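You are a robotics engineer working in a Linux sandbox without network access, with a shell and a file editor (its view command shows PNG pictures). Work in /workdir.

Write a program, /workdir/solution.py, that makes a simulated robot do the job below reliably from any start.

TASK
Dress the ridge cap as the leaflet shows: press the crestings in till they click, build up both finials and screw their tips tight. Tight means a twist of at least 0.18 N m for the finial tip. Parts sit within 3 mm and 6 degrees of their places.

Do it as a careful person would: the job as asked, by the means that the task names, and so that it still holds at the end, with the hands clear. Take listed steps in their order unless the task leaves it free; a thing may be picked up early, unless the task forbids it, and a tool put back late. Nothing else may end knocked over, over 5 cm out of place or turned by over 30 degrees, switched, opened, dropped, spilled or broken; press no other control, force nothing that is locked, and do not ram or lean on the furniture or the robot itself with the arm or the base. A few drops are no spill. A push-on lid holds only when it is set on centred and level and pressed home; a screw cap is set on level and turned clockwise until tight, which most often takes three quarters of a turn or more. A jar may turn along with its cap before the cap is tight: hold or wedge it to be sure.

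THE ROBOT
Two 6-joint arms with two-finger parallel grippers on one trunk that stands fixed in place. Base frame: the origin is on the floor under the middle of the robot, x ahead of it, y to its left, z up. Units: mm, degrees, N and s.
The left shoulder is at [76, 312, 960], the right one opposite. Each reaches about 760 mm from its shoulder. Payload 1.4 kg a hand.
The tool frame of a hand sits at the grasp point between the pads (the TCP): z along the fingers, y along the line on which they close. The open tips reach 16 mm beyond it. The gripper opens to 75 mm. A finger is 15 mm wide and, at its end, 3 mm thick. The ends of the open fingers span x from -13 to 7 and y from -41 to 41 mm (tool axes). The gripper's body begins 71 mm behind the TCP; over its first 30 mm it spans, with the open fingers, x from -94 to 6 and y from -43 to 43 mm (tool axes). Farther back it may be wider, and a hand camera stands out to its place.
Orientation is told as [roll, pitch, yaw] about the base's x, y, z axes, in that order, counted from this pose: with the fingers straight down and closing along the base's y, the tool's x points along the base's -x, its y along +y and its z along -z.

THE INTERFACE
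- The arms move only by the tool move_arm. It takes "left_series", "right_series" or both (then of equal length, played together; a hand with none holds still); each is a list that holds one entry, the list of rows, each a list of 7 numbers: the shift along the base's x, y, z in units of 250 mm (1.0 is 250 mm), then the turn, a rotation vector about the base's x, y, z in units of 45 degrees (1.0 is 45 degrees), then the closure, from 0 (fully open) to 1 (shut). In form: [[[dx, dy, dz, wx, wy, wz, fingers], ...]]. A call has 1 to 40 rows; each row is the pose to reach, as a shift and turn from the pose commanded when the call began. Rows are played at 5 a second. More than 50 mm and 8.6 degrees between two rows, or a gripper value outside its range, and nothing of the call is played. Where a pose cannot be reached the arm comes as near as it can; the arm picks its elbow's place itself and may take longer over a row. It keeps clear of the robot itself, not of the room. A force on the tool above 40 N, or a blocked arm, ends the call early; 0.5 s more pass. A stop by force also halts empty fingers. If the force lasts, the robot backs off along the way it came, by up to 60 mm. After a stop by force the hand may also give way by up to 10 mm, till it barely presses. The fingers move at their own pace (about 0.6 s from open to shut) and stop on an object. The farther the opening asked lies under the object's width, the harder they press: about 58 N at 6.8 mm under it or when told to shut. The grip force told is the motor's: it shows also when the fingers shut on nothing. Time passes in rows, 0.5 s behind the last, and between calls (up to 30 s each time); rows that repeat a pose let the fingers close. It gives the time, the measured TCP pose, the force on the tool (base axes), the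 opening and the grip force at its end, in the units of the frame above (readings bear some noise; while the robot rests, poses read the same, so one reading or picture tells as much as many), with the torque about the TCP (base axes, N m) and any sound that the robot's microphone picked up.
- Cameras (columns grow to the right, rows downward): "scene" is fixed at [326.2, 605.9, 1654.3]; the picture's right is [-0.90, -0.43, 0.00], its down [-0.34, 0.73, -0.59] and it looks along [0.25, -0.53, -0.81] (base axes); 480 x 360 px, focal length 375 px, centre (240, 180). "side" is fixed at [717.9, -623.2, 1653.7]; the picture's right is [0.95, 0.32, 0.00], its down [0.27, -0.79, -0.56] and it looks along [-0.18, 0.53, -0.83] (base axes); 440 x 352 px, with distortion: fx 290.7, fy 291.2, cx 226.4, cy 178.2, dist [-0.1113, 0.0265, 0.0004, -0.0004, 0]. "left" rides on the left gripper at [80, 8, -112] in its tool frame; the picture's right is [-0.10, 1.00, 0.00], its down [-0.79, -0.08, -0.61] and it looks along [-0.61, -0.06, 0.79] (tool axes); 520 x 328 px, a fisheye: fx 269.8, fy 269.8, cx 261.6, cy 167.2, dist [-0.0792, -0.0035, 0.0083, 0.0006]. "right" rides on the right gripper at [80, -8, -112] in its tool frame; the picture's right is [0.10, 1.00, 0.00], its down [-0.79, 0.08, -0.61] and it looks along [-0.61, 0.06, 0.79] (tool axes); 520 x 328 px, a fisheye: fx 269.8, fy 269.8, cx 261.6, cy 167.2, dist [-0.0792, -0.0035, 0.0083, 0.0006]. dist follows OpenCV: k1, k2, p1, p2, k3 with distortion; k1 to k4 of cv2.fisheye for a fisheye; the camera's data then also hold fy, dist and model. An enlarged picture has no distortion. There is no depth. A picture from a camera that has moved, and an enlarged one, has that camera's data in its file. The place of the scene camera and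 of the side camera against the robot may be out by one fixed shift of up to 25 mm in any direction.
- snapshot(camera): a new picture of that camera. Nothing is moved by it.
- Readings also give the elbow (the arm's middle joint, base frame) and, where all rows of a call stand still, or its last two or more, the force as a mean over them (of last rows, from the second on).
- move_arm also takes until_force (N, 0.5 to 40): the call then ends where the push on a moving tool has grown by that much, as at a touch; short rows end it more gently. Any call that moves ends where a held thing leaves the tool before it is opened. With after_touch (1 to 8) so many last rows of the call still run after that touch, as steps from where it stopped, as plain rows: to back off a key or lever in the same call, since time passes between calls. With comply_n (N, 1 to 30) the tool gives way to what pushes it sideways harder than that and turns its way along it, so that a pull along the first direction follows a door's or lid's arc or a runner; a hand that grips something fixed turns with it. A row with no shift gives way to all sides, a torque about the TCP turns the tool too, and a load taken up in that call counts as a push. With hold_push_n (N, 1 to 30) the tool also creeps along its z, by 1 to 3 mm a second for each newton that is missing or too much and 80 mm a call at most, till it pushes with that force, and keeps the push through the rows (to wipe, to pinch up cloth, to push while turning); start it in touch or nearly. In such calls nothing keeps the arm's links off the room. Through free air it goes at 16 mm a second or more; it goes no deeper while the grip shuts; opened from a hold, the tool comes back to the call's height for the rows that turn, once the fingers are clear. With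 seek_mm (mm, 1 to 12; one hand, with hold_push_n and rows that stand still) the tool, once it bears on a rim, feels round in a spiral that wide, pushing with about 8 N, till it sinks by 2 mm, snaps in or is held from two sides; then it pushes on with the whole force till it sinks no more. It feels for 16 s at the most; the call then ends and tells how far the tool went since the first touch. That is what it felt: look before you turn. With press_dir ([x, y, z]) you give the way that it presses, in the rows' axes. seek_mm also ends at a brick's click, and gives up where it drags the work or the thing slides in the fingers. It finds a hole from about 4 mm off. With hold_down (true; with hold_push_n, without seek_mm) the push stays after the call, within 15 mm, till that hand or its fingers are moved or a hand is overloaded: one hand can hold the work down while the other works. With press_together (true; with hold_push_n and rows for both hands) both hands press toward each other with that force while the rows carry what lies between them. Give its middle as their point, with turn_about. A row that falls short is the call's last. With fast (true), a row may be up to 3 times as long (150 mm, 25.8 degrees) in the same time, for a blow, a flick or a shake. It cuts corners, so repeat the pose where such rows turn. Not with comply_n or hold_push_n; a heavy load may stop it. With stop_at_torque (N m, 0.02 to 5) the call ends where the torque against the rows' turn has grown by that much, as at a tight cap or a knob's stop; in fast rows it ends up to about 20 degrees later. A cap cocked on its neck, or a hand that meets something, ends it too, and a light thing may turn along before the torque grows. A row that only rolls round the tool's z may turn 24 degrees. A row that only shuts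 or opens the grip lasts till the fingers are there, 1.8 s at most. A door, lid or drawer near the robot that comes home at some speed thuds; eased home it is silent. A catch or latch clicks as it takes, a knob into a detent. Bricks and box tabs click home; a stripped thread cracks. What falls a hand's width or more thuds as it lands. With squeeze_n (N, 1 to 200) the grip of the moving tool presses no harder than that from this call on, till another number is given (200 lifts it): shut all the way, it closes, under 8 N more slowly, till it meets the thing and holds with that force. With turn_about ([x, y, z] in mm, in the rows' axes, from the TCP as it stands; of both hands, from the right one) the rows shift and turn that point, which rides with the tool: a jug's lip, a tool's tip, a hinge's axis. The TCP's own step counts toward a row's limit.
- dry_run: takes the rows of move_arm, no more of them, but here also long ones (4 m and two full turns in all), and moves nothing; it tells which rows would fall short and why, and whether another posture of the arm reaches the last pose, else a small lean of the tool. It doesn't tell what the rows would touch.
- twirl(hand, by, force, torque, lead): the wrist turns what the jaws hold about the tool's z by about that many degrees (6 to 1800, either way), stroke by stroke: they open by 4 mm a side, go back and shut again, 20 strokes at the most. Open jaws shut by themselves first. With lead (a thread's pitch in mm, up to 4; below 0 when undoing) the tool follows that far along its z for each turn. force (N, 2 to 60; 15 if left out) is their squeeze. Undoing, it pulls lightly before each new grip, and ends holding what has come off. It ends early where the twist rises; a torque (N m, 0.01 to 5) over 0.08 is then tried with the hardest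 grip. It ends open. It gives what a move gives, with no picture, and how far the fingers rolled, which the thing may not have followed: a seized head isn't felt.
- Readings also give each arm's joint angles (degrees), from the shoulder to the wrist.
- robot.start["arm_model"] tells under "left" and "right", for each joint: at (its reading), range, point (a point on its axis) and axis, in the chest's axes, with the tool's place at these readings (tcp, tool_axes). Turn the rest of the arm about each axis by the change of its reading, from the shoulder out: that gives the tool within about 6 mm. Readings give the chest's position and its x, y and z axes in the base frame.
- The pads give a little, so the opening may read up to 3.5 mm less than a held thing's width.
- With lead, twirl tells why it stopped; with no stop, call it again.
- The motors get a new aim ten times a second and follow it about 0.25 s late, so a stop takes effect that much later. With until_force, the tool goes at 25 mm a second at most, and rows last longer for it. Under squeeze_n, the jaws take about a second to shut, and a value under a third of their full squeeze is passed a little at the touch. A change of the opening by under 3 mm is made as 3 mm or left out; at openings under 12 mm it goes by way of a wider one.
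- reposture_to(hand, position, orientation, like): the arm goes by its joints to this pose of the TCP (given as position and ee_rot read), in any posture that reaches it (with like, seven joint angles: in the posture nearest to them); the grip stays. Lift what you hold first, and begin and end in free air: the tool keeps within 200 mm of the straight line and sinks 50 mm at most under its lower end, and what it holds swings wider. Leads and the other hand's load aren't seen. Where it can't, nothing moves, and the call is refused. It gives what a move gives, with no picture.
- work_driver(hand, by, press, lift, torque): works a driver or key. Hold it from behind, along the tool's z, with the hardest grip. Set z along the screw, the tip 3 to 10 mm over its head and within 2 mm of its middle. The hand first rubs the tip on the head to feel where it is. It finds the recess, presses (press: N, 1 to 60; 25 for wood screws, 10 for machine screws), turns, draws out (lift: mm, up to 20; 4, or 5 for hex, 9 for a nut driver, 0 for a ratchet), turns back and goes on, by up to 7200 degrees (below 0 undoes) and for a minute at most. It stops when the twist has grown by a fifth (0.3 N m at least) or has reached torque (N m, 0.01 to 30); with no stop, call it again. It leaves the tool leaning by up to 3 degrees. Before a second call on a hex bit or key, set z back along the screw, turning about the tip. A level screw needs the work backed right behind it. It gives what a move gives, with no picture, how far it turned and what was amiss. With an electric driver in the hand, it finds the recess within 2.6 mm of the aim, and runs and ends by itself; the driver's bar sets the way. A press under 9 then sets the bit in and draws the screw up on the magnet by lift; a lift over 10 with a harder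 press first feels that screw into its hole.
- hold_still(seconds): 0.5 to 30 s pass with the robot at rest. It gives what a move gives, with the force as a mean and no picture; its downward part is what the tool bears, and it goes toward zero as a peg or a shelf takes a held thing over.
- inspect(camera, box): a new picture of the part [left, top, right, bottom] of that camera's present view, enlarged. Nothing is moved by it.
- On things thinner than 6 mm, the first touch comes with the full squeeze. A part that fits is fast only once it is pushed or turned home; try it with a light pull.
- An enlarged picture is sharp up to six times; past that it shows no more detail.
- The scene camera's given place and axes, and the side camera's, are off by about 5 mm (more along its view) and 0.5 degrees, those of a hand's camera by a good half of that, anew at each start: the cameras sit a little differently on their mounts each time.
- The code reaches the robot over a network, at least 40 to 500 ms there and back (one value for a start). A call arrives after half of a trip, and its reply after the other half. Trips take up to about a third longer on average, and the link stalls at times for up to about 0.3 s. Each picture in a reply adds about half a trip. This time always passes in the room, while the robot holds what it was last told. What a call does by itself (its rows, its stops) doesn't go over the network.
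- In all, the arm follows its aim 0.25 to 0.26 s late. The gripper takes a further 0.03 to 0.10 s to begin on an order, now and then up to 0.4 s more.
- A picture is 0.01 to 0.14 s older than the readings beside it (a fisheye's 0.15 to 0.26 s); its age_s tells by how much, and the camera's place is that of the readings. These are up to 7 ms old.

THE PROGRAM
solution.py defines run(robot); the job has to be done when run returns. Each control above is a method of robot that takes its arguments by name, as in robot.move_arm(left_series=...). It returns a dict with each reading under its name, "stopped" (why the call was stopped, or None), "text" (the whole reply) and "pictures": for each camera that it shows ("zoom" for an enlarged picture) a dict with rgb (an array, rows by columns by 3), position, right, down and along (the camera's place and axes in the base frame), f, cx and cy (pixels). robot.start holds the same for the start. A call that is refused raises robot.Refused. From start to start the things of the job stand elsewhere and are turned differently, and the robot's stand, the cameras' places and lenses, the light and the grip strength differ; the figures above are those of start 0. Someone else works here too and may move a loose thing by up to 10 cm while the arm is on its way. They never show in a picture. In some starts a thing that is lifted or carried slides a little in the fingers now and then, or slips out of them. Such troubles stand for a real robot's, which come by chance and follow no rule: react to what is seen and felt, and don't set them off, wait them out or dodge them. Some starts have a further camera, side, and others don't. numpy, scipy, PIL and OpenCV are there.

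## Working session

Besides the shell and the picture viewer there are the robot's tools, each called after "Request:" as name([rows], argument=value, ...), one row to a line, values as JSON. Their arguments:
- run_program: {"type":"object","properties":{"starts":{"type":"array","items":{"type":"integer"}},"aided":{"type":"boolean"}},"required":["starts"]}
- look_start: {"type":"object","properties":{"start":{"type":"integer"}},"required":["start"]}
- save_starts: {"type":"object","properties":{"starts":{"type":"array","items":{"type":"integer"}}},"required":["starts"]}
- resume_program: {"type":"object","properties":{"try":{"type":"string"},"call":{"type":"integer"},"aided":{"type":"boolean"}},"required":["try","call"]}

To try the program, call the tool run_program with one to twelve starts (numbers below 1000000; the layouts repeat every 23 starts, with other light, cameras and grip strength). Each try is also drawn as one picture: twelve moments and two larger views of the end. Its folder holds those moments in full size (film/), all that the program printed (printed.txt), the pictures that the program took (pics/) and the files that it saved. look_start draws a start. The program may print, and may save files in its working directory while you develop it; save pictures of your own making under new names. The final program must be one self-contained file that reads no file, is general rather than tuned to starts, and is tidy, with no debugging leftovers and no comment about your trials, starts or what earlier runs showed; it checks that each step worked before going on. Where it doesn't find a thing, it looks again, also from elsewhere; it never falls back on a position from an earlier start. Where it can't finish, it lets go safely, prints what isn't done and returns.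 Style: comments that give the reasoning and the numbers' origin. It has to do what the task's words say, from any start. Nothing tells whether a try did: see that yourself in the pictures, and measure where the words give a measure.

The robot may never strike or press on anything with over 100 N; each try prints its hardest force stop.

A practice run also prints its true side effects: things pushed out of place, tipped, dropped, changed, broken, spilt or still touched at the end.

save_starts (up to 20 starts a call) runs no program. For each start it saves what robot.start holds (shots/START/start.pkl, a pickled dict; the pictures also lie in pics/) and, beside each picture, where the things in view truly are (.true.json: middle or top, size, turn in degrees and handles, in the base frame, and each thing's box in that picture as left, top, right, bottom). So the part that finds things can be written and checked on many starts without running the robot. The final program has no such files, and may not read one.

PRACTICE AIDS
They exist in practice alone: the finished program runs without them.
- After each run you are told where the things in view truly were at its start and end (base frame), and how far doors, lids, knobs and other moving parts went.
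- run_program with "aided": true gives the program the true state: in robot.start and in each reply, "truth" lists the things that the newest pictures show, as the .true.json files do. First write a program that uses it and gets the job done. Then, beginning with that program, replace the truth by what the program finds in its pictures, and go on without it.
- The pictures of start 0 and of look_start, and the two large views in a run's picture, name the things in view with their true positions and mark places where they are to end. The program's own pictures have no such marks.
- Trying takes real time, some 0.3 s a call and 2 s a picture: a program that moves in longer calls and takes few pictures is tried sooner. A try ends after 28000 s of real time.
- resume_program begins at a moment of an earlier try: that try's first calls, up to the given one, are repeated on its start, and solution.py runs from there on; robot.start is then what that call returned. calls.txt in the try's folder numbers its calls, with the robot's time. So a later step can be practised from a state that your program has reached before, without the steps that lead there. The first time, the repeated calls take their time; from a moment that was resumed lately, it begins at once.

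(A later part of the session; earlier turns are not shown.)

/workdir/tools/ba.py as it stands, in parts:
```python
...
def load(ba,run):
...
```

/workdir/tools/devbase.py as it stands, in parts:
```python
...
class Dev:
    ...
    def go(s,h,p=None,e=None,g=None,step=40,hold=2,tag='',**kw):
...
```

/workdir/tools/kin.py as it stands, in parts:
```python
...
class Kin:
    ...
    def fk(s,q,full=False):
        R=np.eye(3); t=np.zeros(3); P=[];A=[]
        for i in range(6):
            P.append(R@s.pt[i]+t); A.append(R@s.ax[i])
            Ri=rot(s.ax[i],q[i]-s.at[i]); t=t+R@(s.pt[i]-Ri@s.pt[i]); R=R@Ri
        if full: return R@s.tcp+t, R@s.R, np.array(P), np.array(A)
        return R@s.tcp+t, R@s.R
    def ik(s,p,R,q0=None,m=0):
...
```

View /workdir/start0/pics/000_scene.png

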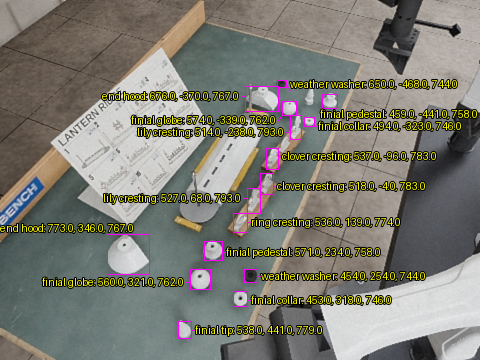

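```bash
cd /workdir; ls src runs/003_start0 runs/003_start0/pics runs/004_start0/pics runs/005_start0/pics shots/0 shots/0/pics; python3 -c "
import pickle
P,objs,D,o0,osig=pickle.load(open('v/ba3.pkl','rb'))
for k,p in P.items(): print(k,{a:round(float(b),1) for a,b in p.items()})
s=pickle.load(open('shots/0/start.pkl','rb'))
print(s['arm_model'])
print(s['text'][:1500])
"; cat shots/0/pics/*scene.true.json | head -c 2500
```

```text
runs/003_start0:
calls.txt
film
film.png
log.pkl
pics
printed.txt
solution.py

runs/003_start0/pics:
000_left.json
000_left.png
000_right.json
000_right.png
000_scene.json
000_scene.png
000_side.json
000_side.png
002_right.json
002_right.png
003_zoom.json
003_zoom.png
005_right.json
005_right.png
006_zoom.json
006_zoom.png
009_right.json
009_right.png
011_right.json
011_right.png
014_right.json
014_right.png
016_right.json
016_right.png
019_right.json
019_right.png
021_right.json
021_right.png
024_right.json
024_right.png

runs/004_start0/pics:
000_left.json
000_left.png
000_right.json
000_right.png
000_scene.json
000_scene.png
000_side.json
000_side.png
003_right.json
003_right.png
004_zoom.json
004_zoom.png
005_zoom.json
005_zoom.png
008_right.json
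008_right.png
009_zoom.json
009_zoom.png
010_zoom.json
010_zoom.png
013_right.json
013_right.png
015_zoom.json
015_zoom.png
017_right.json
017_right.png
018_zoom.json
018_zoom.png
020_right.json
020_right.png
021_zoom.json
021_zoom.png
022_zoom.json
022_zoom.png
024_zoom.json
024_zoom.png
027_right.json
027_right.png
028_zoom.json
028_zoom.png
030_zoom.json
030_zoom.png
031_zoom.json
031_zoom.png
032_zoom.json
032_zoom.png
033_zoom.json
033_zoom.png
038_left.json
038_left.png
039_zoom.json
039_zoom.png
042_left.json
042_left.png
043_zoom.json
043_zoom.png
045_zoom.json
045_zoom.png
046_right.json
046_right.png
047_zoom.json
047_zoom.png

runs/005_start0/pics:
000_left.json
000_left.png
000_right.json
000_right.png
000_scene.json
000_scene.png
000_side.json
000_side.png
001_zoom.json
001_zoom.png
002_zoom.json
002_zoom.png
003_zoom.json
003_zoom.png
004_zoom.json
004_zoom.png
005_zoom.json
005_zoom.png
006_zoom.json
006_zoom.png
007_zoom.json
007_zoom.png
008_zoom.json
008_zoom.png
009_zoom.json
009_zoom.png
010_zoom.json
010_zoom.png
011_zoom.json
011_zoom.png
012_zoom.json
012_zoom.png
013_zoom.json
013_zoom.png
014_zoom.json
014_zoom.png
015_zoom.json
015_zoom.png
016_zoom.json
016_zoom.png
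017_zoom.json
017_zoom.png
019_zoom.json
019_zoom.png
020_zoom.json
020_zoom.png
022_right.json
022_right.png
023_zoom.json
023_zoom.png
024_zoom.json
024_zoom.png
025_zoom.json
025_zoom.png
028_right.json
028_right.png
029_zoom.json
029_zoom.png
030_zoom.json
030_zoom.png
032_right.json
032_right.png
033_zoom.json
033_zoom.png
037_right.json
037_right.png
038_zoom.json
038_zoom.png
039_zoom.json
039_zoom.png
040_zoom.json
040_zoom.png
042_right.json
042_right.png
044_zoom.json
044_zoom.png
045_zoom.json
045_zoom.png
046_zoom.json
046_zoom.png
050_left.json
050_left.png
051_zoom.json
051_zoom.png
052_zoom.json
052_zoom.png
053_zoom.json
053_zoom.png
054_zoom.json
054_zoom.png
056_left.json
056_left.png
057_zoom.json
057_zoom.png
061_left.json
061_left.png
062_zoom.json
062_zoom.png
063_zoom.json
063_zoom.png
064_zoom.json
064_zoom.png
067_left.json
067_left.png
068_zoom.json
068_zoom.png
069_zoom.json
069_zoom.png
071_left.json
071_left.png
072_zoom.json
072_zoom.png

shots/0:
pics
start.pkl

shots/0/pics:
000_left.json
000_left.png
000_left.true.json
000_right.json
000_right.png
000_right.true.json
000_scene.json
000_scene.png
000_scene.true.json
000_side.json
000_side.png
000_side.true.json

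src:
collar {'r': 17.1, 'rc': 14.2, 'z0': 2.6, 'z1': 8.7, 'h': 12.0, 'rk': 7.1}
washer {'r': 17.1, 'h': 8.0, 'rk': 7.2, 'c': 0.9}
pedestal {'r': 24.1, 'z0': 9.0, 'r1': 15.8, 'z1': 15.0, 'r2': 12.1, 'z2': 19.1, 'r3': 10.5, 'z3': 29.1, 'r4': 13.2, 'z4': 31.8, 'z5': 33.1, 'r6': 13.7, 'h': 36.0, 'rk': 7.1}
globe {'r': 24.1, 'h': 44.0, 'zc': 21.8, 'rk': 7.3}
tip {'r': 14.1, 'z0': 14.9, 'r1': 8.6, 'z1': 19.9, 'r2': 11.9, 'z2': 30.4, 'r3': 3.6, 'z3': 70.2, 'r4': 4.7, 'z4': 73.2, 'z5': 76.9, 'r6': 3.4, 'h': 79.0}
hood {'r': 54.9, 'z0': 5.4, 'rt': 15.6, 'z1': 40.7, 'rb': 16.8, 'h': 54.0, 'b': 25.1, 'rk': 4.8, 'wt': 16.0}
ring {'w': 24.0, 't': 7.0, 'fh': 6.5, 'zc': 24.2, 'r0': 11.5, 'r1': 18.5, 'th': 5.0}
clover {'w': 24.0, 't': 7.0, 'fh': 6.5, 'sw': 4.8, 'fw': 11.6, 'fz': 14.0, 'zs': 33.7, 'x1': 12.0, 'z1': 33.2, 'z2': 51.2, 'r0': 4.9, 'r1': 11.0, 'th': 5.7}
lily {'w': 23.9, 't': 7.1, 'fh': 6.4, 'sw': 4.6, 'fw': 12.6, 'fz': 14.6, 'b0': 27.4, 'b1': 32.8, 'bw': 11.0, 'bt': 3.7, 'l0': 3.1, 'lw': 10.9, 'lz': 54.9, 'lw1': 9.1, 'lz1': 44.6, 'lw2': 8.9, 'lz2': 65.8, 'lt': 3.1, 'h': 80.0, 'th': 5.7}
ridge {'half': 151.8, 'wb': 55.1, 'zb': 7.0, 'ze': 13.6, 'wt': 17.9, 'zt': 49.3, 'rod': 177.8, 'rr': 3.7, 'zr': 177.6, 'zth0': 158.0, 'zth1': 166.7, 'rp': 3.3, 'zp': 174.3, 're': 1.9, 'pr': 53.8, 'pc': 178.0, 'sl': 15.3, 'sw': 4.3, 'pitch': 50.0}
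{'left': {'at': [-36.6, 5.3, 0.0, 102.52, 72.66, 90.65, -35.69], 'range': [[-148.0, 173.0], [-88.0, 118.0], [0.0, 0.0], [2.0, 175.0], [-88.0, 88.0], [2.0, 178.0], [-118.0, 118.0]], 'point': [[60.0, 300.0, -40.9], [76.1, 311.9, 0.0], [76.1, 311.9, 0.0], [95.7, 326.5, 262.9], [297.6, 476.5, 245.0], [328.8, 499.7, 170.7], [296.7, 476.3, 135.7]], 'axis': [[0.0, 0.0, -1.0], [-0.5963, 0.8028, 0.0], [0.0, 0.0, 0.0], [-0.5963, 0.8028, 0.0], [-0.5963, 0.8028, 0.0], [0.8028, 0.5963, -0.0085], [0.0136, -0.004, 0.9999]], 'slides': [False, False, False, False, False, False, False], 'tcp': [250.9, 476.1, 5.3], 'tool_axes': [[-0.9998, -0.0159, 0.0135], [-0.0158, 0.9999, 0.0042], [-0.0136, 0.004, -0.9999]]}, 'right': {'at': [-29.97, 6.42, 0.0, 101.24, 73.14, 90.26, -29.11], 'range': [[-148.0, 173.0], [-88.0, 118.0], [0.0, 0.0], [2.0, 175.0], [-88.0, 88.0], [2.0, 178.0], [-118.0, 118.0]], 'point': [[60.0, -300.0, -40.9], [77.3, -310.0, 0.0], [77.3, -310.0, 0.0], [102.9, -324.7, 262.3], [320.9, -450.4, 245.2], [354.2, -469.7, 170.7], [319.5, -449.8, 135.9]], 'axis': [[0.0, 0.0, 1.0], [0.4996, 0.8663, 0.0], [0.0, 0.0, 0.0], [0.4996, 0.8663, 0.0], [0.4996, 0.8663, 0.0], [-0.8662, 0.4996, 0.014], [-0.0143, 0.0031, -0.9999]], 'slides': [False, False, False, False, False, False, False], 'tcp': [273.6, -448.8, 5.6], 'tool_axes': [[-0.9998, 0.015, 0.0144], [0.0151, 0.9999, 0.0029], [-0.0143, 0.0031, -0.9999]]}}
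t: 0.0
left_position: [251.1, 476.1, 965.3]
left_ee_rot: [0.2, 0.8, 0.9]
left_contact_force: [-1.5, -0.7, 0.4]
left_ft_torque: [0.01, 0.0, -0.01]
left_grip_width: 74.9
left_grasp_force: 0.0
left_joint angles: [-36.6, 5.3, 0.0, 102.5, 72.7, 90.6, -35.7]
left_elbow: [96.0, 325.9, 1223.2]
right_position: [273.4, -448.9, 965.7]
right_ee_rot: [0.2, 0.8, -0.9]
right_contact_force: [0.4, 0.2, -0.5]
right_ft_torque: [-0.04, -0.01, 0.02]
right_grip_width: 74.9
right_grasp_force: 0.1
right_joint angles: [-30.0, 6.4, 0.0, 101.2, 73.1, 90.3, -29.1]
right_elbow: [102.9, -325.2, 1222.1]
chest position: [-0.0, -0.0, 960.1]
chest axes: [[1.0, -0.0002, 0.0], [0.0002, 1.0, 0.0], [0.0, 0.0, 1.0]]
{"time_s": 0.0, "things": [{"name": "end hood", "centre": [773.0, 346.0, 767.0], "size": [80.0, 110.0, 54.0], "yaw": 68.0, "tilt": 0, "foot_top_z": [740.0, 794.0], "box": [107, 234, 149, 274]}, {"name": "weather washer", "centre": [454.0, 254.0, 744.0], "size": [34.0, 34.0, 8.0], "yaw": 76.0, "tilt": 0, "foot_top_z": [740.0, 748.0], "box": [244, 269, 257, 282]}, {"name": "finial pedestal", "centre": [571.0, 234.0, 758.0], "size": [48.0, 48.0, 36.0], "yaw": 84.0, "tilt": 0, "foot_top_z": [740.0, 776.0], "box": [204, 241, 222, 260]}, {"name": "finial globe", "centre": [560.0, 321.0, 762.0], "size": [47.0, 47.0, 44.0], "yaw": 56.0, "tilt": 0, "foot_top_z": [740.0, 784.0], "box": [190, 269, 210, 289]}, {"name": "finial collar", "centre": [453.0, 318.0, 746.0], "size": [34.0, 34.0, 12.0], "yaw": 77.0, "tilt": 0, "foot_top_z": [740.0, 752.0], "box": [233, 291, 247, 306]}, {"name": "end hood", "centre": [676.0, -370.0, 767.0], "size": [80.0, 110.0, 54.0], "yaw": -94.0, "tilt": 0, "foot_top_z": [740.0, 794.0], "box": [245, 86, 278, 111]}, {"name": "weather washer", "centre": [650.0, -468.0, 744.0], "size":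 [34.0, 34.0, 8.0], "yaw": -98.0, "tilt": 0, "foot_top_z": [740.0, 748.0], "box": [277, 80, 286, 87]}, {"name": "finial pedestal", "centre": [459.0, -441.0, 758.0], "size": [48.0, 48.0, 36.0], "yaw": -117.0, "tilt": 0, "foot_top_z": [740.0, 776.0], "box": [322, 94, 337, 108]}, {"name": "finial globe", "centre": [574.0, -339.0, 762.0], "size": [47.0, 47.0, 44.0], "yaw": -76.0, "tilt": 0, "foot_top_z": [740.0, 784.0], "box": [282, 101, 296, 115]}, {"name": "finial collar", "centre": [494.0, -323.0, 746.0], "size": [34.0, 34.0, 12.0], "yaw": -77.0, "tilt": 0, "foot_top_z": [740.0, 752.0], "box": [304, 117, 314, 126]}, {"name": "lily cresting", "centre": [527.0, 68.0, 793.0], "size": [48.0, 14.0, 94.0], "yaw": -97.0, "tilt": 0, "foot_top_z": [746.0, 840.0], "box": [247, 188, 260, 213]}, {"name": "clover cresting", "centre": [518.0, -4.0, 783.0], "size": [48.0, 14.0, 75.0], "yaw": -97.0, "tilt": 0, "foot_top_z": [746.0, 821.0], "box": [260, 173, 273, 194]}, {"name": "ring cresting", "centre": [536.0, 139.0, 774.0], "size": [48.0, 14.0, 55.0], "yaw": -97.0, "tilt": 0, "foot_top_z": [746.0, 801.0], "box": [233, 213, 247, 232]}, {"name": "finial tip", "centre": [538.0, 441.0, 779.0], "size": [28.0, 28.0, 79.0], "yaw": -117.0, "tilt": 0, "foot_top_z": [740.0, 819.0], "box": [178, 321, 191, 338]}, {"name": "lily cresting", "centre": [514.0, -238.0, 793.0], "size": [48.0, 1
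```

```bash
cd /workdir; cat tools/mont.py; python3 tools/mont.py v/a.png 3 1 runs/003_start0/pics/0{02,05,09,11,14,16,19,21,24}_right.png; python3 tools/mont.py v/b.png 4 0.75 runs/004_start0/pics/0{04,05,09,10,15,18,21,22,24,28,30,47}_zoom.png
```

```text
import sys, cv2, numpy as np
def mont(files, out, cols=2, scale=1.0, label=True):
    ims=[]
    for f in files:
        im=cv2.imread(f) if isinstance(f,str) else f
        if scale!=1: im=cv2.resize(im,None,fx=scale,fy=scale,interpolation=cv2.INTER_CUBIC if scale>1 else cv2.INTER_AREA)
        if label and isinstance(f,str):
            im=im.copy(); cv2.putText(im,'/'.join(f.split('/')[-3:]).replace('pics/','').replace('.png',''),(3,12),0,0.4,(0,255,255),1)
        ims.append(im)
    h=max(i.shape[0] for i in ims); w=max(i.shape[1] for i in ims)
    rows=(len(ims)+cols-1)//cols
    o=np.zeros((rows*h,cols*w,3),np.uint8)
    for k,i in enumerate(ims):
        o[k//cols*h:k//cols*h+i.shape[0],k%cols*w:k%cols*w+i.shape[1]]=i
    cv2.imwrite(out,o)
if __name__=='__main__':
    mont(sys.argv[4:],sys.argv[1],int(sys.argv[2]),float(sys.argv[3]))
```

View /workdir/v/a.png

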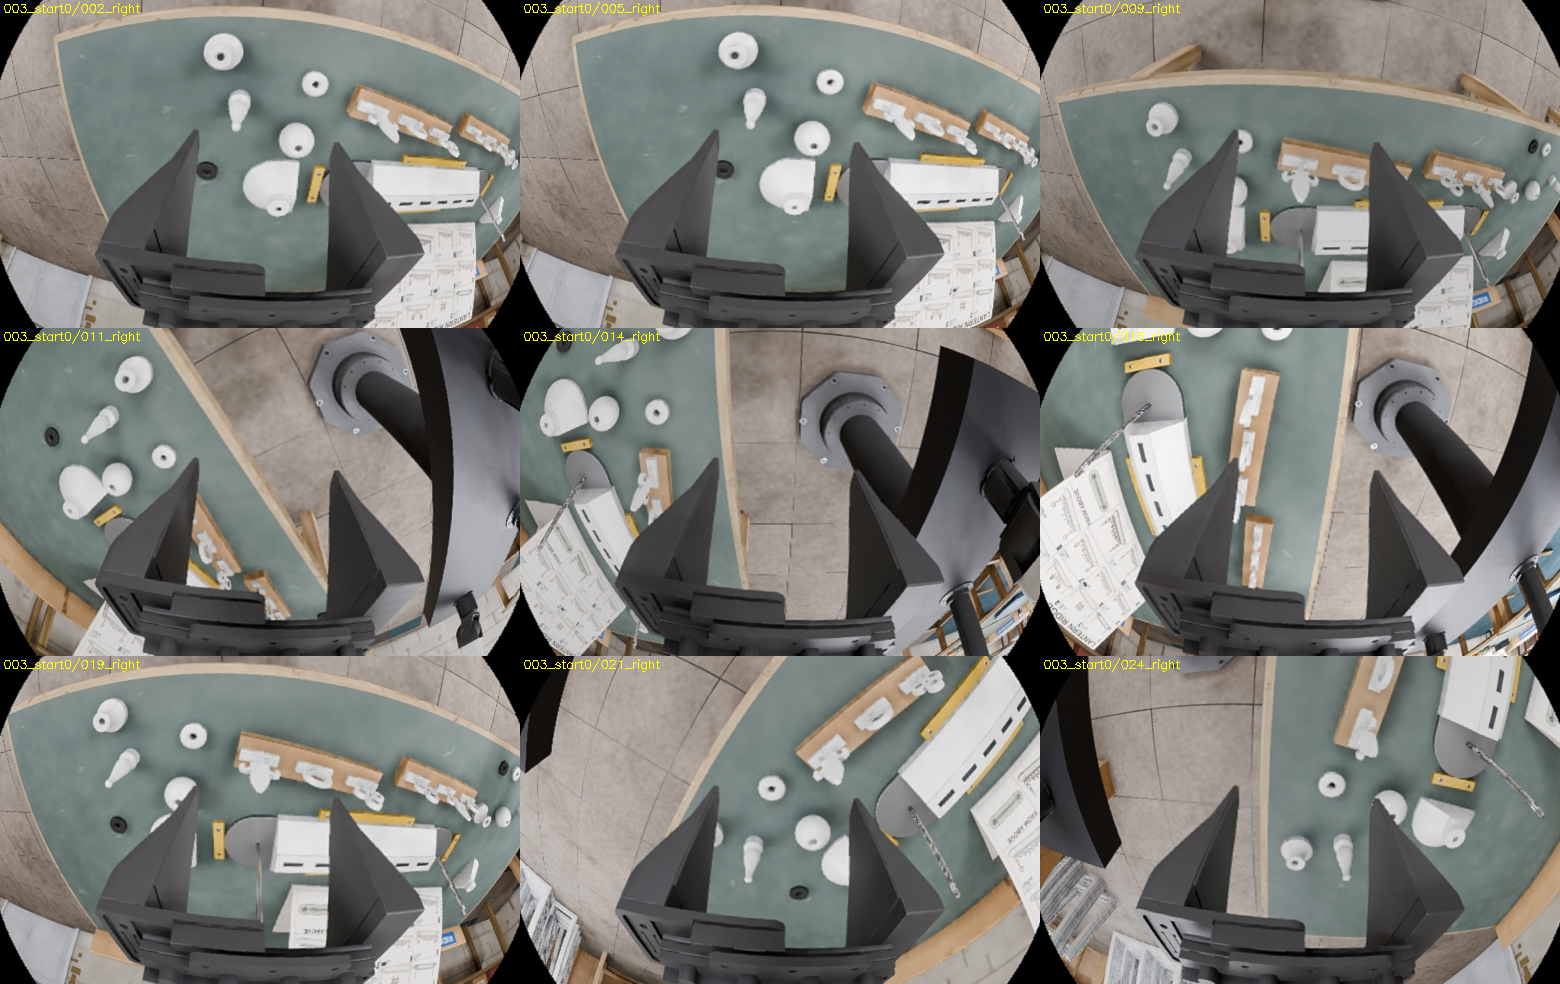

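View /workdir/v/b.png

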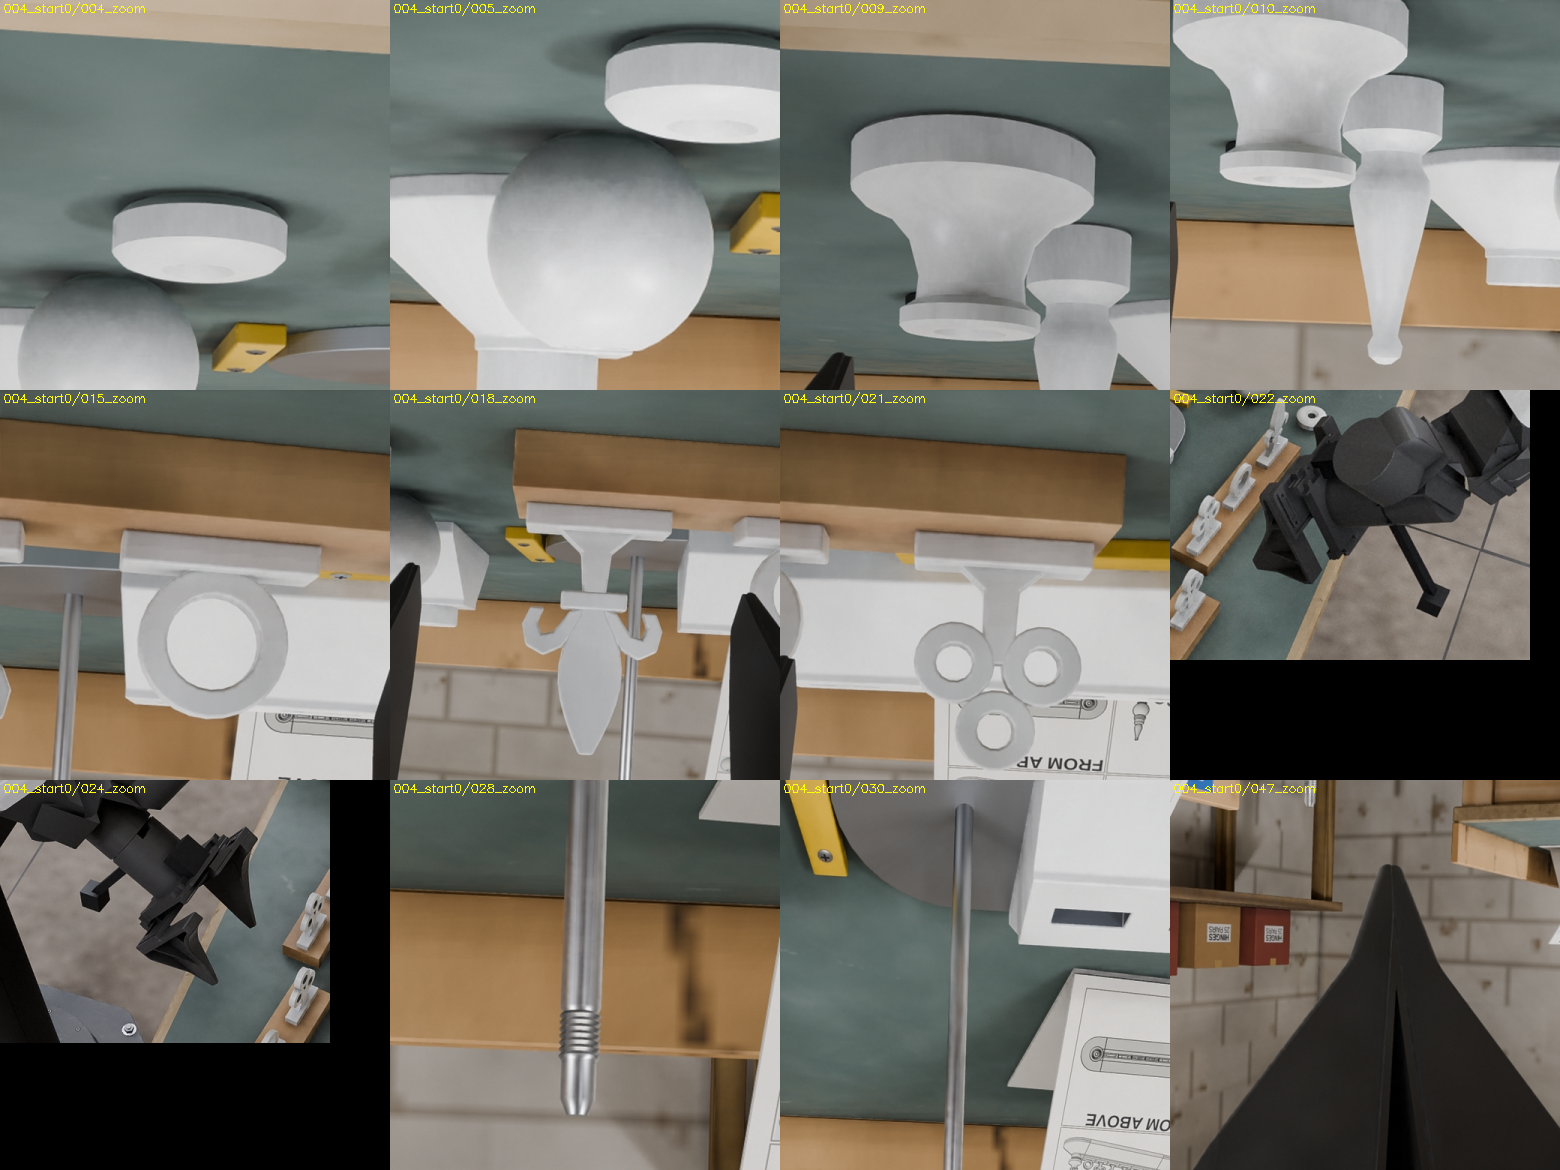

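```bash
cd /workdir; cat > tools/e2.py <<'EOF'
def run(robot):
    d=Dev(robot); h='right'; K=Kin(robot.start,h)
    r=d.go(h,[620,-330,960],[0,-50,0],g=0.5)
    qc,e=K.ik(d.cmd[h][0],d.cmd[h][1],np.array(r[h+'_joint angles'])[J]); out=[]
    def step(dq,n=1,hold=1):
        nonlocal qc
        p0,Ra=K.fk(qc); rows=[]
        for k in range(1,n+1):
            p,R=K.fk(qc+dq*k/n); rows.append(list((p-p0)/250)+list(Rot.from_matrix(R@Ra.T).as_rotvec(degrees=True)/45)+[0.5])
        t=time.time(); r=robot.move_arm(right_series=[rows+[rows[-1]]*hold]); qc=qc+dq
        out.append(dict(qc=qc.copy(),q=np.array(r[h+'_joint angles'])[J],p=r[h+'_position'],e=r[h+'_ee_rot'],n=n,hold=hold,t=r['t'],dt=time.time()-t,F=r[h+'_contact_force'],T=r[h+'_ft_torque']))
    s=np.array([1,-1,1,1,1,1.])
    step(2*s,3)
    for i in range(20): step(0.1*s)
    for i in range(10): step(0.25*s)
    step(-1.5*s,2)
    for i in range(30): step(-0.1*s)
    for i in range(8): step(-0.25*s)
    for a in (3.5,-3.5,4,-4,3,-3,2.5,-2.5,5,-5,3.5,-3.5):
        step(a*s,3); step(0*s,1,3)
    for a in (3.5,-3.5,3.5,-3.5): step(a*s,10)
    for a in (4,0.5,0.5,0.5,0.5,-4,-.5,-.5,-.5,-.5,-1,-1): step(a*s,3 if abs(a)>1 else 1)
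    pickle.dump(out,open('fr.pkl','wb'))
EOF
cat tools/devbase.py tools/kin.py tools/e2.py > solution.py
```

```text
(no output)
```

Request:
run_program(starts=[0,1], aided=true)

```text
start 0: the program ran to its end; ended at 144 s after 111 calls; force stops 0; side effects: none; picture: runs/008_start0/film.png
truly, at the start (base frame, mm): end hood middle [773.0, 346.0, 767.0], turned 68.0 degrees; weather washer middle [454.0, 254.0, 744.0], turned 76.0 degrees; finial pedestal middle [571.0, 234.0, 758.0], turned 84.0 degrees; finial globe middle [560.0, 321.0, 762.0], turned 56.0 degrees; finial collar middle [453.0, 318.0, 746.0], turned 77.0 degrees; end hood middle [676.0, -370.0, 767.0], turned -94.0 degrees; weather washer middle [650.0, -468.0, 744.0], turned -98.0 degrees; finial pedestal middle [459.0, -441.0, 758.0], turned -117.0 degrees; finial globe middle [574.0, -339.0, 762.0], turned -76.0 degrees; finial collar middle [494.0, -323.0, 746.0], turned -77.0 degrees; lily cresting middle [527.0, 68.0, 793.0], turned -97.0 degrees; clover cresting middle [518.0, -4.0, 783.0], turned -97.0 degrees; ring cresting middle [536.0, 139.0, 774.0], turned -97.0 degrees; finial tip middle [538.0, 441.0, 779.0], turned -117.0 degrees; lily cresting middle [514.0, -238.0, 793.0], turned -99.0 degrees; clover cresting middle [537.0, -96.0, 783.0], turned -99.0 degrees
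truly, at the end (base frame, mm): end hood middle [773.0, 346.0, 767.0], turned 68.0 degrees; weather washer middle [454.0, 254.0, 744.0], turned 76.0 degrees; finial pedestal middle [571.0, 234.0, 758.0], turned 84.0 degrees; finial globe middle [560.0, 321.0, 762.0], turned 56.0 degrees; finial collar middle [453.0, 318.0, 746.0], turned 77.0 degrees; end hood middle [676.0, -370.0, 767.0], turned -94.0 degrees; weather washer middle [650.0, -468.0, 744.0], turned -98.0 degrees; finial pedestal middle [459.0, -441.0, 758.0], turned -117.0 degrees; finial globe middle [574.0, -339.0, 762.0], turned -76.0 degrees; finial collar middle [494.0, -323.0, 746.0], turned -77.0 degrees; lily cresting middle [527.0, 68.0, 793.0], turned -97.0 degrees; clover cresting middle [518.0, -4.0, 783.0], turned -97.0 degrees; ring cresting middle [536.0, 139.0, 774.0], turned -97.0 degrees; finial tip middle [538.0, 441.0, 779.0], turned -117.0 degrees; lily cresting middle [514.0, -238.0, 793.0], turned -99.0 degrees; clover cresting middle [537.0, -96.0, 783.0], turned -99.0 degrees
 right cmd [ 620. -330.  960.] [0, -50, 0] -> [610.8, -331.8, 955.7] [-0.1, -48.6, 0.7] F [-2.3, -0.6, -0.7] T [0.01, 0.03, 0.04] w 38.2 0.1 q [-4.1, 30.0, 0.0, 83.2, 18.4, 86.5, -3.2] t 3.0 stop None [] 2.7

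start 1: the program ran to its end; ended at 129 s after 111 calls; force stops 0; side effects: none; picture: runs/008_start1/film.png
truly, at the start (base frame, mm): end hood middle [737.0, 316.0, 767.0], turned 76.0 degrees; weather washer middle [450.0, 264.0, 744.0], turned 91.0 degrees; finial pedestal middle [573.0, 277.0, 758.0], turned 98.0 degrees; finial globe middle [581.0, 378.0, 762.0], turned 124.0 degrees; finial collar middle [500.0, 339.0, 746.0], turned 74.0 degrees; end hood middle [685.0, -429.0, 767.0], turned -64.0 degrees; weather washer middle [550.0, -427.0, 744.0], turned -87.0 degrees; finial pedestal middle [478.0, -451.0, 758.0], turned -119.0 degrees; finial globe middle [558.0, -327.0, 762.0], turned -85.0 degrees; finial collar middle [436.0, -308.0, 746.0], turned -92.0 degrees; lily cresting middle [548.0, 81.0, 793.0], turned -99.0 degrees; clover cresting middle [536.0, 10.0, 783.0], turned -99.0 degrees; ring cresting middle [559.0, 152.0, 774.0], turned -99.0 degrees; finial tip middle [612.0, 449.0, 779.0], turned -66.0 degrees; lily cresting middle [558.0, -231.0, 793.0], turned -70.0 degrees; clover cresting middle [509.0, -96.0, 783.0], turned -70.0 degrees
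truly, at the end (base frame, mm): end hood middle [737.0, 316.0, 767.0], turned 76.0 degrees; weather washer middle [450.0, 264.0, 744.0], turned 91.0 degrees; finial pedestal middle [573.0, 277.0, 758.0], turned 98.0 degrees; finial globe middle [581.0, 378.0, 762.0], turned 124.0 degrees; finial collar middle [500.0, 339.0, 746.0], turned 74.0 degrees; end hood middle [685.0, -429.0, 767.0], turned -64.0 degrees; weather washer middle [550.0, -427.0, 744.0], turned -87.0 degrees; finial pedestal middle [478.0, -451.0, 758.0], turned -119.0 degrees; finial globe middle [558.0, -327.0, 762.0], turned -85.0 degrees; finial collar middle [436.0, -308.0, 746.0], turned -92.0 degrees; lily cresting middle [548.0, 81.0, 793.0], turned -99.0 degrees; clover cresting middle [536.0, 10.0, 783.0], turned -99.0 degrees; ring cresting middle [559.0, 152.0, 774.0], turned -99.0 degrees; finial tip middle [612.0, 449.0, 779.0], turned -66.0 degrees; lily cresting middle [558.0, -231.0, 793.0], turned -70.0 degrees; clover cresting middle [509.0, -96.0, 783.0], turned -70.0 degrees
 right cmd [ 620. -330.  960.] [0, -50, 0] -> [611.0, -331.5, 958.5] [0.2, -48.9, 0.5] F [-3.6, 0.2, -1.0] T [-0.04, 0.04, 0.0] w 38.0 0.1 q [-4.1, 29.8, 0.0, 83.0, 18.5, 86.4, -3.0] t 3.0 stop None [] 2.3
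```

```bash
cd /workdir; python3 -c "
import pickle,numpy as np
np.set_printoptions(precision=2,suppress=True,linewidth=200,floatmode='fixed',sign=' ')
A=pickle.load(open('runs/008_start0/fr.pkl','rb'));B=pickle.load(open('runs/008_start1/fr.pkl','rb'))
pa=pb=None
for i,(a,b) in enumerate(zip(A,B)):
    if pa is None: pa,pb=a,b
    print('%3d %5.2f n%d'%(i,(a['qc']-pa['qc'])[0],a['n']),a['qc']-a['q'],'|',b['qc']-b['q'],'%.1f'%a['dt'])
    pa,pb=a,b
"
```

```text
  0  0.00 n3 [ 0.48 -0.90  0.35  1.21  0.86  1.21] | [ 0.48 -0.73  0.60  0.80  0.85  0.71] 1.3
  1  0.10 n1 [ 0.58 -1.00  0.45  1.31  0.76  1.01] | [ 0.58 -0.83  0.70  0.90  0.85  0.71] 1.0
  2  0.10 n1 [ 0.58 -1.10  0.55  1.41  0.76  1.01] | [ 0.58 -0.93  0.70  1.00  0.95  0.71] 1.3
  3  0.10 n1 [ 0.58 -1.10  0.55  1.51  0.86  1.11] | [ 0.48 -1.03  0.80  1.00  0.75  0.81] 0.9
  4  0.10 n1 [ 0.38 -1.20  0.65  0.81  0.46  0.91] | [ 0.48 -1.03  0.70  1.00  0.65  0.81] 0.9
  5  0.10 n1 [ 0.48 -1.30  0.75  0.81  0.56  1.01] | [ 0.48 -1.13  0.80  1.10  0.75  0.91] 0.9
  6  0.10 n1 [ 0.38 -1.40  0.85  0.91  0.66  1.01] | [ 0.58 -1.23  0.50  1.20  0.75  1.01] 0.9
  7  0.10 n1 [ 0.48 -1.50  0.95  1.01  0.76  1.11] | [ 0.58 -1.33  0.60  1.10  0.75  1.01] 1.2
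  8  0.10 n1 [ 0.38 -1.60  1.05  0.71  0.56  0.81] | [ 0.58 -1.43  0.70  1.10  0.75  1.11] 0.8
  9  0.10 n1 [ 0.48 -1.70  1.05  0.81  0.56  0.81] | [ 0.58 -1.53  0.80  0.70  0.65  0.51] 0.6
 10  0.10 n1 [ 0.48 -1.70  1.15  0.91  0.56  0.81] | [ 0.48 -1.63  0.80  0.80  0.65  0.61] 0.8
 11  0.10 n1 [ 0.38 -1.80  1.05  1.01  0.56  0.81] | [ 0.58 -1.63  0.90  0.90  0.75  0.71] 0.9
 12  0.10 n1 [ 0.38 -1.90  0.95  1.01  0.56  0.81] | [ 0.48 -1.73  0.90  1.00  0.75  0.81] 1.0
 13  0.10 n1 [ 0.48 -2.00  0.95  1.11  0.66  0.91] | [ 0.48 -1.83  0.90  1.10  0.75  0.81] 0.8
 14  0.10 n1 [ 0.48 -1.80  0.75  1.21  0.76  1.01] | [ 0.58 -1.93  0.70  1.20  0.85  0.91] 0.8
 15  0.10 n1 [ 0.48 -1.90  0.85  1.01  0.66  0.61] | [ 0.48 -2.03  0.80  1.00  0.85  0.91] 0.8
 16  0.10 n1 [ 0.58 -2.00  0.95  1.11  0.76  0.71] | [ 0.58 -2.03  0.90  1.10  0.95  0.91] 1.0
 17  0.10 n1 [ 0.48 -2.00  0.85  1.21  0.76  0.81] | [ 0.48 -2.13  1.00  1.00  0.45  0.61] 1.1
 18  0.10 n1 [ 0.38 -2.00  0.85  1.31  0.76  0.91] | [ 0.48 -1.93  1.10  1.00  0.55  0.61] 0.9
 19  0.10 n1 [ 0.38 -1.80  0.55  1.21  0.46  0.81] | [ 0.48 -2.03  1.10  1.10  0.55  0.61] 0.9
 20  0.10 n1 [ 0.38 -1.90  0.65  1.21  0.46  0.81] | [ 0.58 -1.83  0.80  1.10  0.55  0.71] 1.0
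 21  0.25 n1 [ 0.43 -1.85  0.90  1.26  0.61  1.06] | [ 0.53 -1.88  0.95  0.55  0.60  0.76] 0.9
 22  0.25 n1 [ 0.68 -1.80  0.95  0.91  0.86  1.11] | [ 0.48 -1.93  1.20  0.70  0.65  0.91] 1.0
 23  0.25 n1 [ 0.43 -1.95  0.80  1.06  0.61  1.06] | [ 0.63 -1.88  0.75  0.95  0.80  1.06] 0.9
 24  0.25 n1 [ 0.58 -2.00  0.95  0.91  0.66  1.01] | [ 0.38 -2.13  1.00  0.90  0.45  0.71] 0.8
 25  0.25 n1 [ 0.63 -1.85  0.80  1.16  0.91  1.16] | [ 0.53 -1.98  1.25  0.85  0.60  0.76] 1.0
 26  0.25 n1 [ 0.58 -1.90  0.75  1.31  0.86  1.21] | [ 0.58 -1.93  0.80  1.10  0.75  0.81] 0.8
 27  0.25 n1 [ 0.63 -2.05  1.00  1.26  0.81  1.06] | [ 0.53 -1.88  0.95  1.25  0.80  0.86] 1.0
 28  0.25 n1 [ 0.48 -2.00  0.85  0.71  0.76  0.71] | [ 0.58 -2.03  1.10  0.70  0.85  0.91] 0.9
 29  0.25 n1 [ 0.53 -2.15  1.10  0.76  0.81  0.86] | [ 0.73 -1.68  0.75  0.95  1.00  1.06] 0.9
 30  0.25 n1 [ 0.58 -1.90  0.95  0.91  0.96  1.01] | [ 0.48 -1.93  1.00  1.10  0.65  0.71] 0.9
 31 -1.50 n2 [-0.32 -0.40 -0.55 -0.59 -0.24 -0.39] | [-0.52 -0.53 -0.50 -0.40 -0.55 -0.69] 0.9
 32 -0.10 n1 [-0.42 -0.30 -0.65 -0.69 -0.34 -0.49] | [-0.52 -0.43 -0.60 -0.40 -0.65 -0.79] 1.1
 33 -0.10 n1 [-0.42 -0.20 -0.65 -0.79 -0.44 -0.59] | [-0.52 -0.33 -0.70 -0.50 -0.75 -0.89] 0.8
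 34 -0.10 n1 [-0.42 -0.10 -0.65 -0.89 -0.54 -0.69] | [-0.62 -0.23 -0.80 -0.60 -0.85 -0.99] 0.8
 35 -0.10 n1 [-0.52 -0.00 -0.75 -0.99 -0.64 -0.69] | [-0.42 -0.13 -0.50 -0.70 -0.55 -0.79] 0.9
 36 -0.10 n1 [-0.62  0.10 -0.85 -0.99 -0.74 -0.69] | [-0.32 -0.03 -0.60 -0.80 -0.35 -0.59] 1.0
 37 -0.10 n1 [-0.62  0.10 -0.85 -1.09 -0.84 -0.79] | [-0.42  0.07 -0.70 -0.90 -0.55 -0.49] 1.3
 38 -0.10 n1 [-0.72  0.20 -0.75 -1.19 -0.94 -0.89] | [-0.52  0.17 -0.70 -1.00 -0.65 -0.59] 0.9
 39 -0.10 n1 [-0.52  0.30 -0.55 -1.29 -0.94 -0.89] | [-0.62  0.27 -0.60 -1.10 -0.65 -0.59] 0.9
 40 -0.10 n1 [-0.52  0.40 -0.65 -1.39 -0.84 -0.89] | [-0.42  0.37 -0.60 -1.20 -0.55 -0.59] 1.0
 41 -0.10 n1 [-0.62  0.50 -0.75 -1.19 -0.84 -0.59] | [-0.42  0.47 -0.70 -1.30 -0.55 -0.69] 0.9
 42 -0.10 n1 [-0.62  0.60 -0.85 -1.19 -0.84 -0.69] | [-0.42  0.57 -0.40 -1.40 -0.65 -0.69] 1.0
 43 -0.10 n1 [-0.52  0.70 -0.85 -1.29 -0.74 -0.79] | [-0.42  0.67 -0.50 -1.00 -0.45 -0.79] 0.9
 44 -0.10 n1 [-0.52  0.80 -0.55 -1.39 -0.74 -0.89] | [-0.42  0.67 -0.60 -1.00 -0.55 -0.79] 0.9
 45 -0.10 n1 [-0.42  0.90 -0.45 -1.49 -0.74 -0.89] | [-0.52  0.77 -0.60 -1.10 -0.55 -0.89] 0.9
 46 -0.10 n1 [-0.42  0.90 -0.55 -1.59 -0.44 -0.69] | [-0.52  0.87 -0.60 -1.20 -0.65 -0.79] 1.0
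 47 -0.10 n1 [-0.42  1.00 -0.55 -1.49 -0.54 -0.79] | [-0.62  0.97 -0.70 -1.20 -0.75 -0.79] 1.1
 48 -0.10 n1 [-0.42  1.00 -0.45 -1.69 -0.54 -0.79] | [-0.42  1.07 -0.80 -1.10 -0.55 -0.79] 0.9
 49 -0.10 n1 [-0.52  1.00 -0.55 -1.49 -0.64 -0.89] | [-0.52  1.17 -0.80 -1.20 -0.65 -0.79] 0.8
 50 -0.10 n1 [-0.32  1.10 -0.55 -1.59 -0.64 -0.99] | [-0.52  1.07 -0.60 -1.30 -0.65 -0.79] 0.8
 51 -0.10 n1 [-0.42  1.10 -0.65 -0.99 -0.74 -0.69] | [-0.42  1.07 -0.70 -1.20 -0.65 -0.89] 1.0
 52 -0.10 n1 [-0.52  1.20 -0.75 -1.09 -0.74 -0.69] | [-0.52  1.17 -0.80 -1.30 -0.65 -0.99] 1.1
 53 -0.10 n1 [-0.52  1.10 -0.85 -1.19 -0.74 -0.69] | [-0.62  1.17 -0.90 -1.00 -0.85 -0.79] 0.9
 54 -0.10 n1 [-0.62  1.00 -0.85 -1.19 -0.84 -0.79] | [-0.52  1.17 -0.90 -1.00 -0.75 -0.89] 0.9
 55 -0.10 n1 [-0.72  1.10 -0.95 -1.29 -0.94 -0.89] | [-0.52  1.27 -1.00 -0.90 -0.75 -0.89] 0.9
 56 -0.10 n1 [-0.62  1.20 -0.95 -1.39 -0.94 -0.89] | [-0.52  1.07 -0.90 -1.00 -0.85 -0.89] 0.9
 57 -0.10 n1 [-0.62  1.20 -0.95 -1.49 -0.94 -0.99] | [-0.52  1.07 -0.90 -1.10 -0.85 -0.99] 1.0
 58 -0.10 n1 [-0.42  1.20 -1.05 -1.49 -0.54 -0.69] | [-0.62  1.07 -0.90 -1.20 -0.85 -0.99] 0.8
 59 -0.10 n1 [-0.42  1.10 -0.75 -1.59 -0.54 -0.69] | [-0.62  1.07 -0.90 -1.20 -0.85 -0.59] 0.9
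 60 -0.10 n1 [-0.52  1.10 -0.85 -1.49 -0.64 -0.79] | [-0.52  1.07 -0.70 -1.30 -0.75 -0.69] 0.9
 61 -0.10 n1 [-0.62  1.10 -0.85 -1.29 -0.84 -0.79] | [-0.62  1.07 -0.70 -1.40 -0.75 -0.79] 0.8
 62 -0.25 n1 [-0.47  1.35 -1.10 -1.34 -0.89 -1.04] | [-0.57  1.22 -0.75 -0.65 -0.90 -0.74] 0.9
 63 -0.25 n1 [-0.62  1.30 -1.25 -0.89 -1.04 -0.79] | [-0.52  1.27 -1.00 -0.90 -0.75 -0.89] 0.9
 64 -0.25 n1 [-0.57  1.25 -1.10 -1.14 -0.99 -0.74] | [-0.57  1.32 -1.05 -0.85 -0.70 -0.54] 1.0
 65 -0.25 n1 [-0.42  1.30 -1.25 -1.39 -0.64 -0.69] | [-0.52  1.27 -1.00 -1.10 -0.75 -0.59] 0.9
 66 -0.25 n1 [-0.67  1.35 -1.30 -0.74 -0.89 -0.84] | [-0.57  1.12 -0.85 -1.15 -0.80 -0.84] 0.8
 67 -0.25 n1 [-0.52  1.20 -1.25 -0.99 -1.04 -0.99] | [-0.62  1.37 -1.00 -1.10 -0.95 -0.79] 1.0
 68 -0.25 n1 [-0.47  1.25 -1.10 -1.24 -0.69 -0.84] | [-0.67  1.12 -0.65 -1.25 -0.90 -1.04] 0.8
 69 -0.25 n1 [-0.72  1.30 -1.15 -0.79 -0.94 -0.99] | [-0.72  1.17 -0.90 -1.20 -1.15 -0.99] 0.8
 70  3.50 n3 [ 0.28 -2.10  1.25  1.01  0.76  1.01] | [ 0.18 -2.13  0.90  1.00  0.65  0.71] 1.1
 71  0.00 n1 [ 0.28 -2.00  1.25  1.01  0.66  0.91] | [ 0.18 -2.03  0.90  1.00  0.45  0.61] 1.2
 72 -3.50 n3 [-0.12  1.30 -1.25 -0.99 -0.64 -0.99] | [-0.32  1.27 -0.80 -1.10 -1.05 -0.99] 1.2
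 73  0.00 n1 [-0.12  1.20 -1.25 -0.99 -0.54 -0.89] | [-0.32  1.27 -0.80 -1.00 -0.95 -0.99] 1.1
 74  4.00 n3 [ 0.38 -2.30  1.15  1.21  0.96  1.01] | [ 0.18 -2.03  0.90  1.10  0.75  0.81] 1.1
 75  0.00 n1 [ 0.38 -2.20  1.15  1.21  0.86  0.91] | [ 0.18 -1.93  0.80  1.10  0.65  0.81] 1.3
 76 -4.00 n3 [-0.32  1.60 -1.15 -0.99 -0.94 -0.79] | [-0.42  1.27 -1.10 -0.90 -1.15 -0.89] 1.3
 77  0.00 n1 [-0.32  1.60 -1.15 -0.79 -0.74 -0.69] | [-0.42  1.17 -1.10 -0.90 -1.15 -0.79] 1.1
 78  3.00 n3 [ 0.38 -1.30  0.55  1.01  0.86  0.91] | [ 0.28 -1.63  0.70  1.40  0.75  0.81] 1.4
 79  0.00 n1 [ 0.38 -1.30  0.55  0.81  0.86  0.81] | [ 0.28 -1.63  0.60  1.40  0.65  0.81] 1.2
 80 -3.00 n3 [-0.42  1.60 -1.65 -1.19 -0.94 -1.09] | [-0.42  1.17 -0.50 -1.20 -0.85 -0.79] 1.3
 81  0.00 n1 [-0.42  1.60 -1.65 -1.19 -0.94 -1.09] | [-0.42  1.17 -0.50 -1.20 -0.75 -0.59] 1.1
 82  2.50 n3 [ 0.38 -0.80  0.65  1.21  0.86  1.11] | [ 0.48 -1.23  1.30  0.80  0.95  0.91] 1.2
 83  0.00 n1 [ 0.28 -0.80  0.65  1.11  0.66  1.01] | [ 0.48 -1.23  1.30  0.80  0.85  0.91] 1.1
 84 -2.50 n3 [-0.42  1.20 -0.95 -1.29 -0.64 -0.99] | [-0.42  1.07 -0.60 -1.50 -0.95 -0.69] 1.4
 85  0.00 n1 [-0.32  1.10 -0.85 -1.29 -0.54 -0.99] | [-0.42  1.07 -0.50 -1.40 -0.95 -0.69] 1.1
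 86  5.00 n3 [ 0.18 -1.90  1.15  1.21  0.86  1.21] | [ 0.18 -1.83  0.80  1.00  0.75  0.81] 1.2
 87  0.00 n1 [ 0.18 -1.90  1.15  1.21  0.76  1.11] | [ 0.18 -1.83  0.70  0.90  0.65  0.71] 1.0
 88 -5.00 n3 [-0.32  1.40 -1.75 -0.89 -1.04 -0.89] | [-0.32  1.17 -1.00 -1.40 -1.15 -0.79] 1.3
 89  0.00 n1 [-0.32  1.40 -1.65 -0.79 -0.94 -0.79] | [-0.32  1.17 -1.00 -1.40 -1.05 -0.69] 0.8
 90  3.50 n3 [ 0.28 -2.00  0.85  1.31  0.76  0.81] | [ 0.38 -1.93  0.50  1.50  0.75  0.71] 0.8
 91  0.00 n1 [ 0.18 -2.00  0.85  1.31  0.66  0.71] | [ 0.38 -1.93  0.50  1.30  0.65  0.61] 0.7
 92 -3.50 n3 [-0.42  1.30 -1.55 -0.69 -1.14 -0.89] | [-0.22  1.37 -1.00 -1.10 -0.95 -0.99] 0.9
 93  0.00 n1 [-0.42  1.30 -1.55 -0.59 -1.04 -0.89] | [-0.22  1.27 -1.00 -1.10 -0.85 -0.89] 0.7
 94  3.50 n10 [ 0.58 -2.00  0.85  1.41  0.86  1.01] | [ 0.38 -2.03  0.80  1.40  0.45  0.71] 1.5
 95 -3.50 n10 [-0.62  1.20 -1.05 -1.29 -1.04 -0.89] | [-0.52  1.27 -0.80 -1.10 -0.75 -0.59] 1.5
 96  3.50 n10 [ 0.38 -2.10  1.05  1.31  0.76  0.71] | [ 0.48 -1.73  0.20  1.70  0.85  0.61] 1.8
 97 -3.50 n10 [-0.52  1.20 -1.05 -1.29 -0.84 -0.89] | [-0.62  1.17 -0.80 -1.40 -0.95 -0.69] 1.8
 98  4.00 n3 [ 0.08 -1.90  0.55  1.61  0.56  1.01] | [ 0.38 -1.93  0.80  1.30  0.85  0.91] 0.9
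 99  0.50 n1 [ 0.58 -1.90  0.75  1.41  0.86  1.11] | [ 0.48 -1.93  0.80  1.30  0.55  0.81] 0.8
100  0.50 n1 [ 0.38 -2.10  0.95  1.31  0.86  0.91] | [ 0.48 -2.13  0.90  1.20  0.75  1.01] 0.6
101  0.50 n1 [ 0.28 -1.90  0.65  1.51  0.46  0.91] | [ 0.38 -2.23  1.10  1.00  0.55  0.81] 0.9
102  0.50 n1 [ 0.48 -2.10  0.85  1.41  0.66  0.81] | [ 0.48 -1.83  0.60  1.40  0.75  0.91] 0.9
103 -4.00 n3 [-0.32  1.10 -0.75 -1.39 -0.74 -0.89] | [-0.52  1.17 -0.90 -1.10 -1.15 -0.99] 1.2
104 -0.50 n1 [-0.52  1.10 -0.95 -1.69 -0.94 -0.69] | [-0.52  1.17 -0.90 -0.90 -0.75 -0.99] 0.9
105 -0.50 n1 [-0.62  1.60 -1.35 -0.79 -1.14 -0.99] | [-0.52  1.27 -1.00 -1.30 -0.75 -0.69] 1.1
106 -0.50 n1 [-0.52  1.40 -1.35 -1.19 -0.94 -0.99] | [-0.52  1.17 -1.00 -0.90 -0.95 -0.79] 0.9
107 -0.50 n1 [-0.52  1.40 -1.55 -1.09 -0.74 -0.89] | [-0.52  1.17 -0.80 -1.20 -0.95 -0.69] 0.9
108 -1.00 n1 [-0.42  1.50 -1.75 -0.69 -0.94 -0.99] | [-0.42  1.37 -1.60 -0.70 -0.85 -0.69] 0.9
109 -1.00 n1 [-0.62  1.30 -1.65 -0.89 -1.34 -0.99] | [-0.42  1.27 -1.40 -0.90 -0.85 -0.79] 0.8
```

```bash
cd /workdir; cat > /tmp/l.py <<'EOF'
import pickle
for run in ('003','004','005'):
    L=pickle.load(open(f'runs/{run}_start0/log.pkl','rb'))
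    print(run,[(i,d['tag'],d['state']['right_grip_width'],d['state']['left_grip_width']) for i,d in enumerate(L) if 'zoom' in d['pictures'] and ('fing' in d['tag'] or 'tip' in d['tag'])])
p=L[0]['pictures']['right']; print({k:v for k,v in p.items() if k!='rgb'})
EOF
python3 /tmp/l.py; python3 tools/mont.py v/a.png 4 0.75 runs/004_start0/pics/0{31,32,33,39,43,45,47}_zoom.png runs/005_start0/pics/0{01,02,03,04,05,06,07,08,09}_zoom.png
```

```text
003 []
004 [(9, 'tip:right', 74.9, 74.9)]
005 []
{'position': array([ 195.7, -455.8, 1078.4]), 'right': array([-0.082 ,  0.9966,  0.0049]), 'down': array([0.7967, 0.0626, 0.6012]), 'along': array([ 0.5988,  0.0532, -0.7991]), 'f': 269.8, 'cx': 261.6, 'cy': 167.2, 'fy': 269.8, 'dist': array([-0.0792, -0.0035,  0.0083,  0.0006]), 'model': 'fisheye', 'age_s': 0.189}
```

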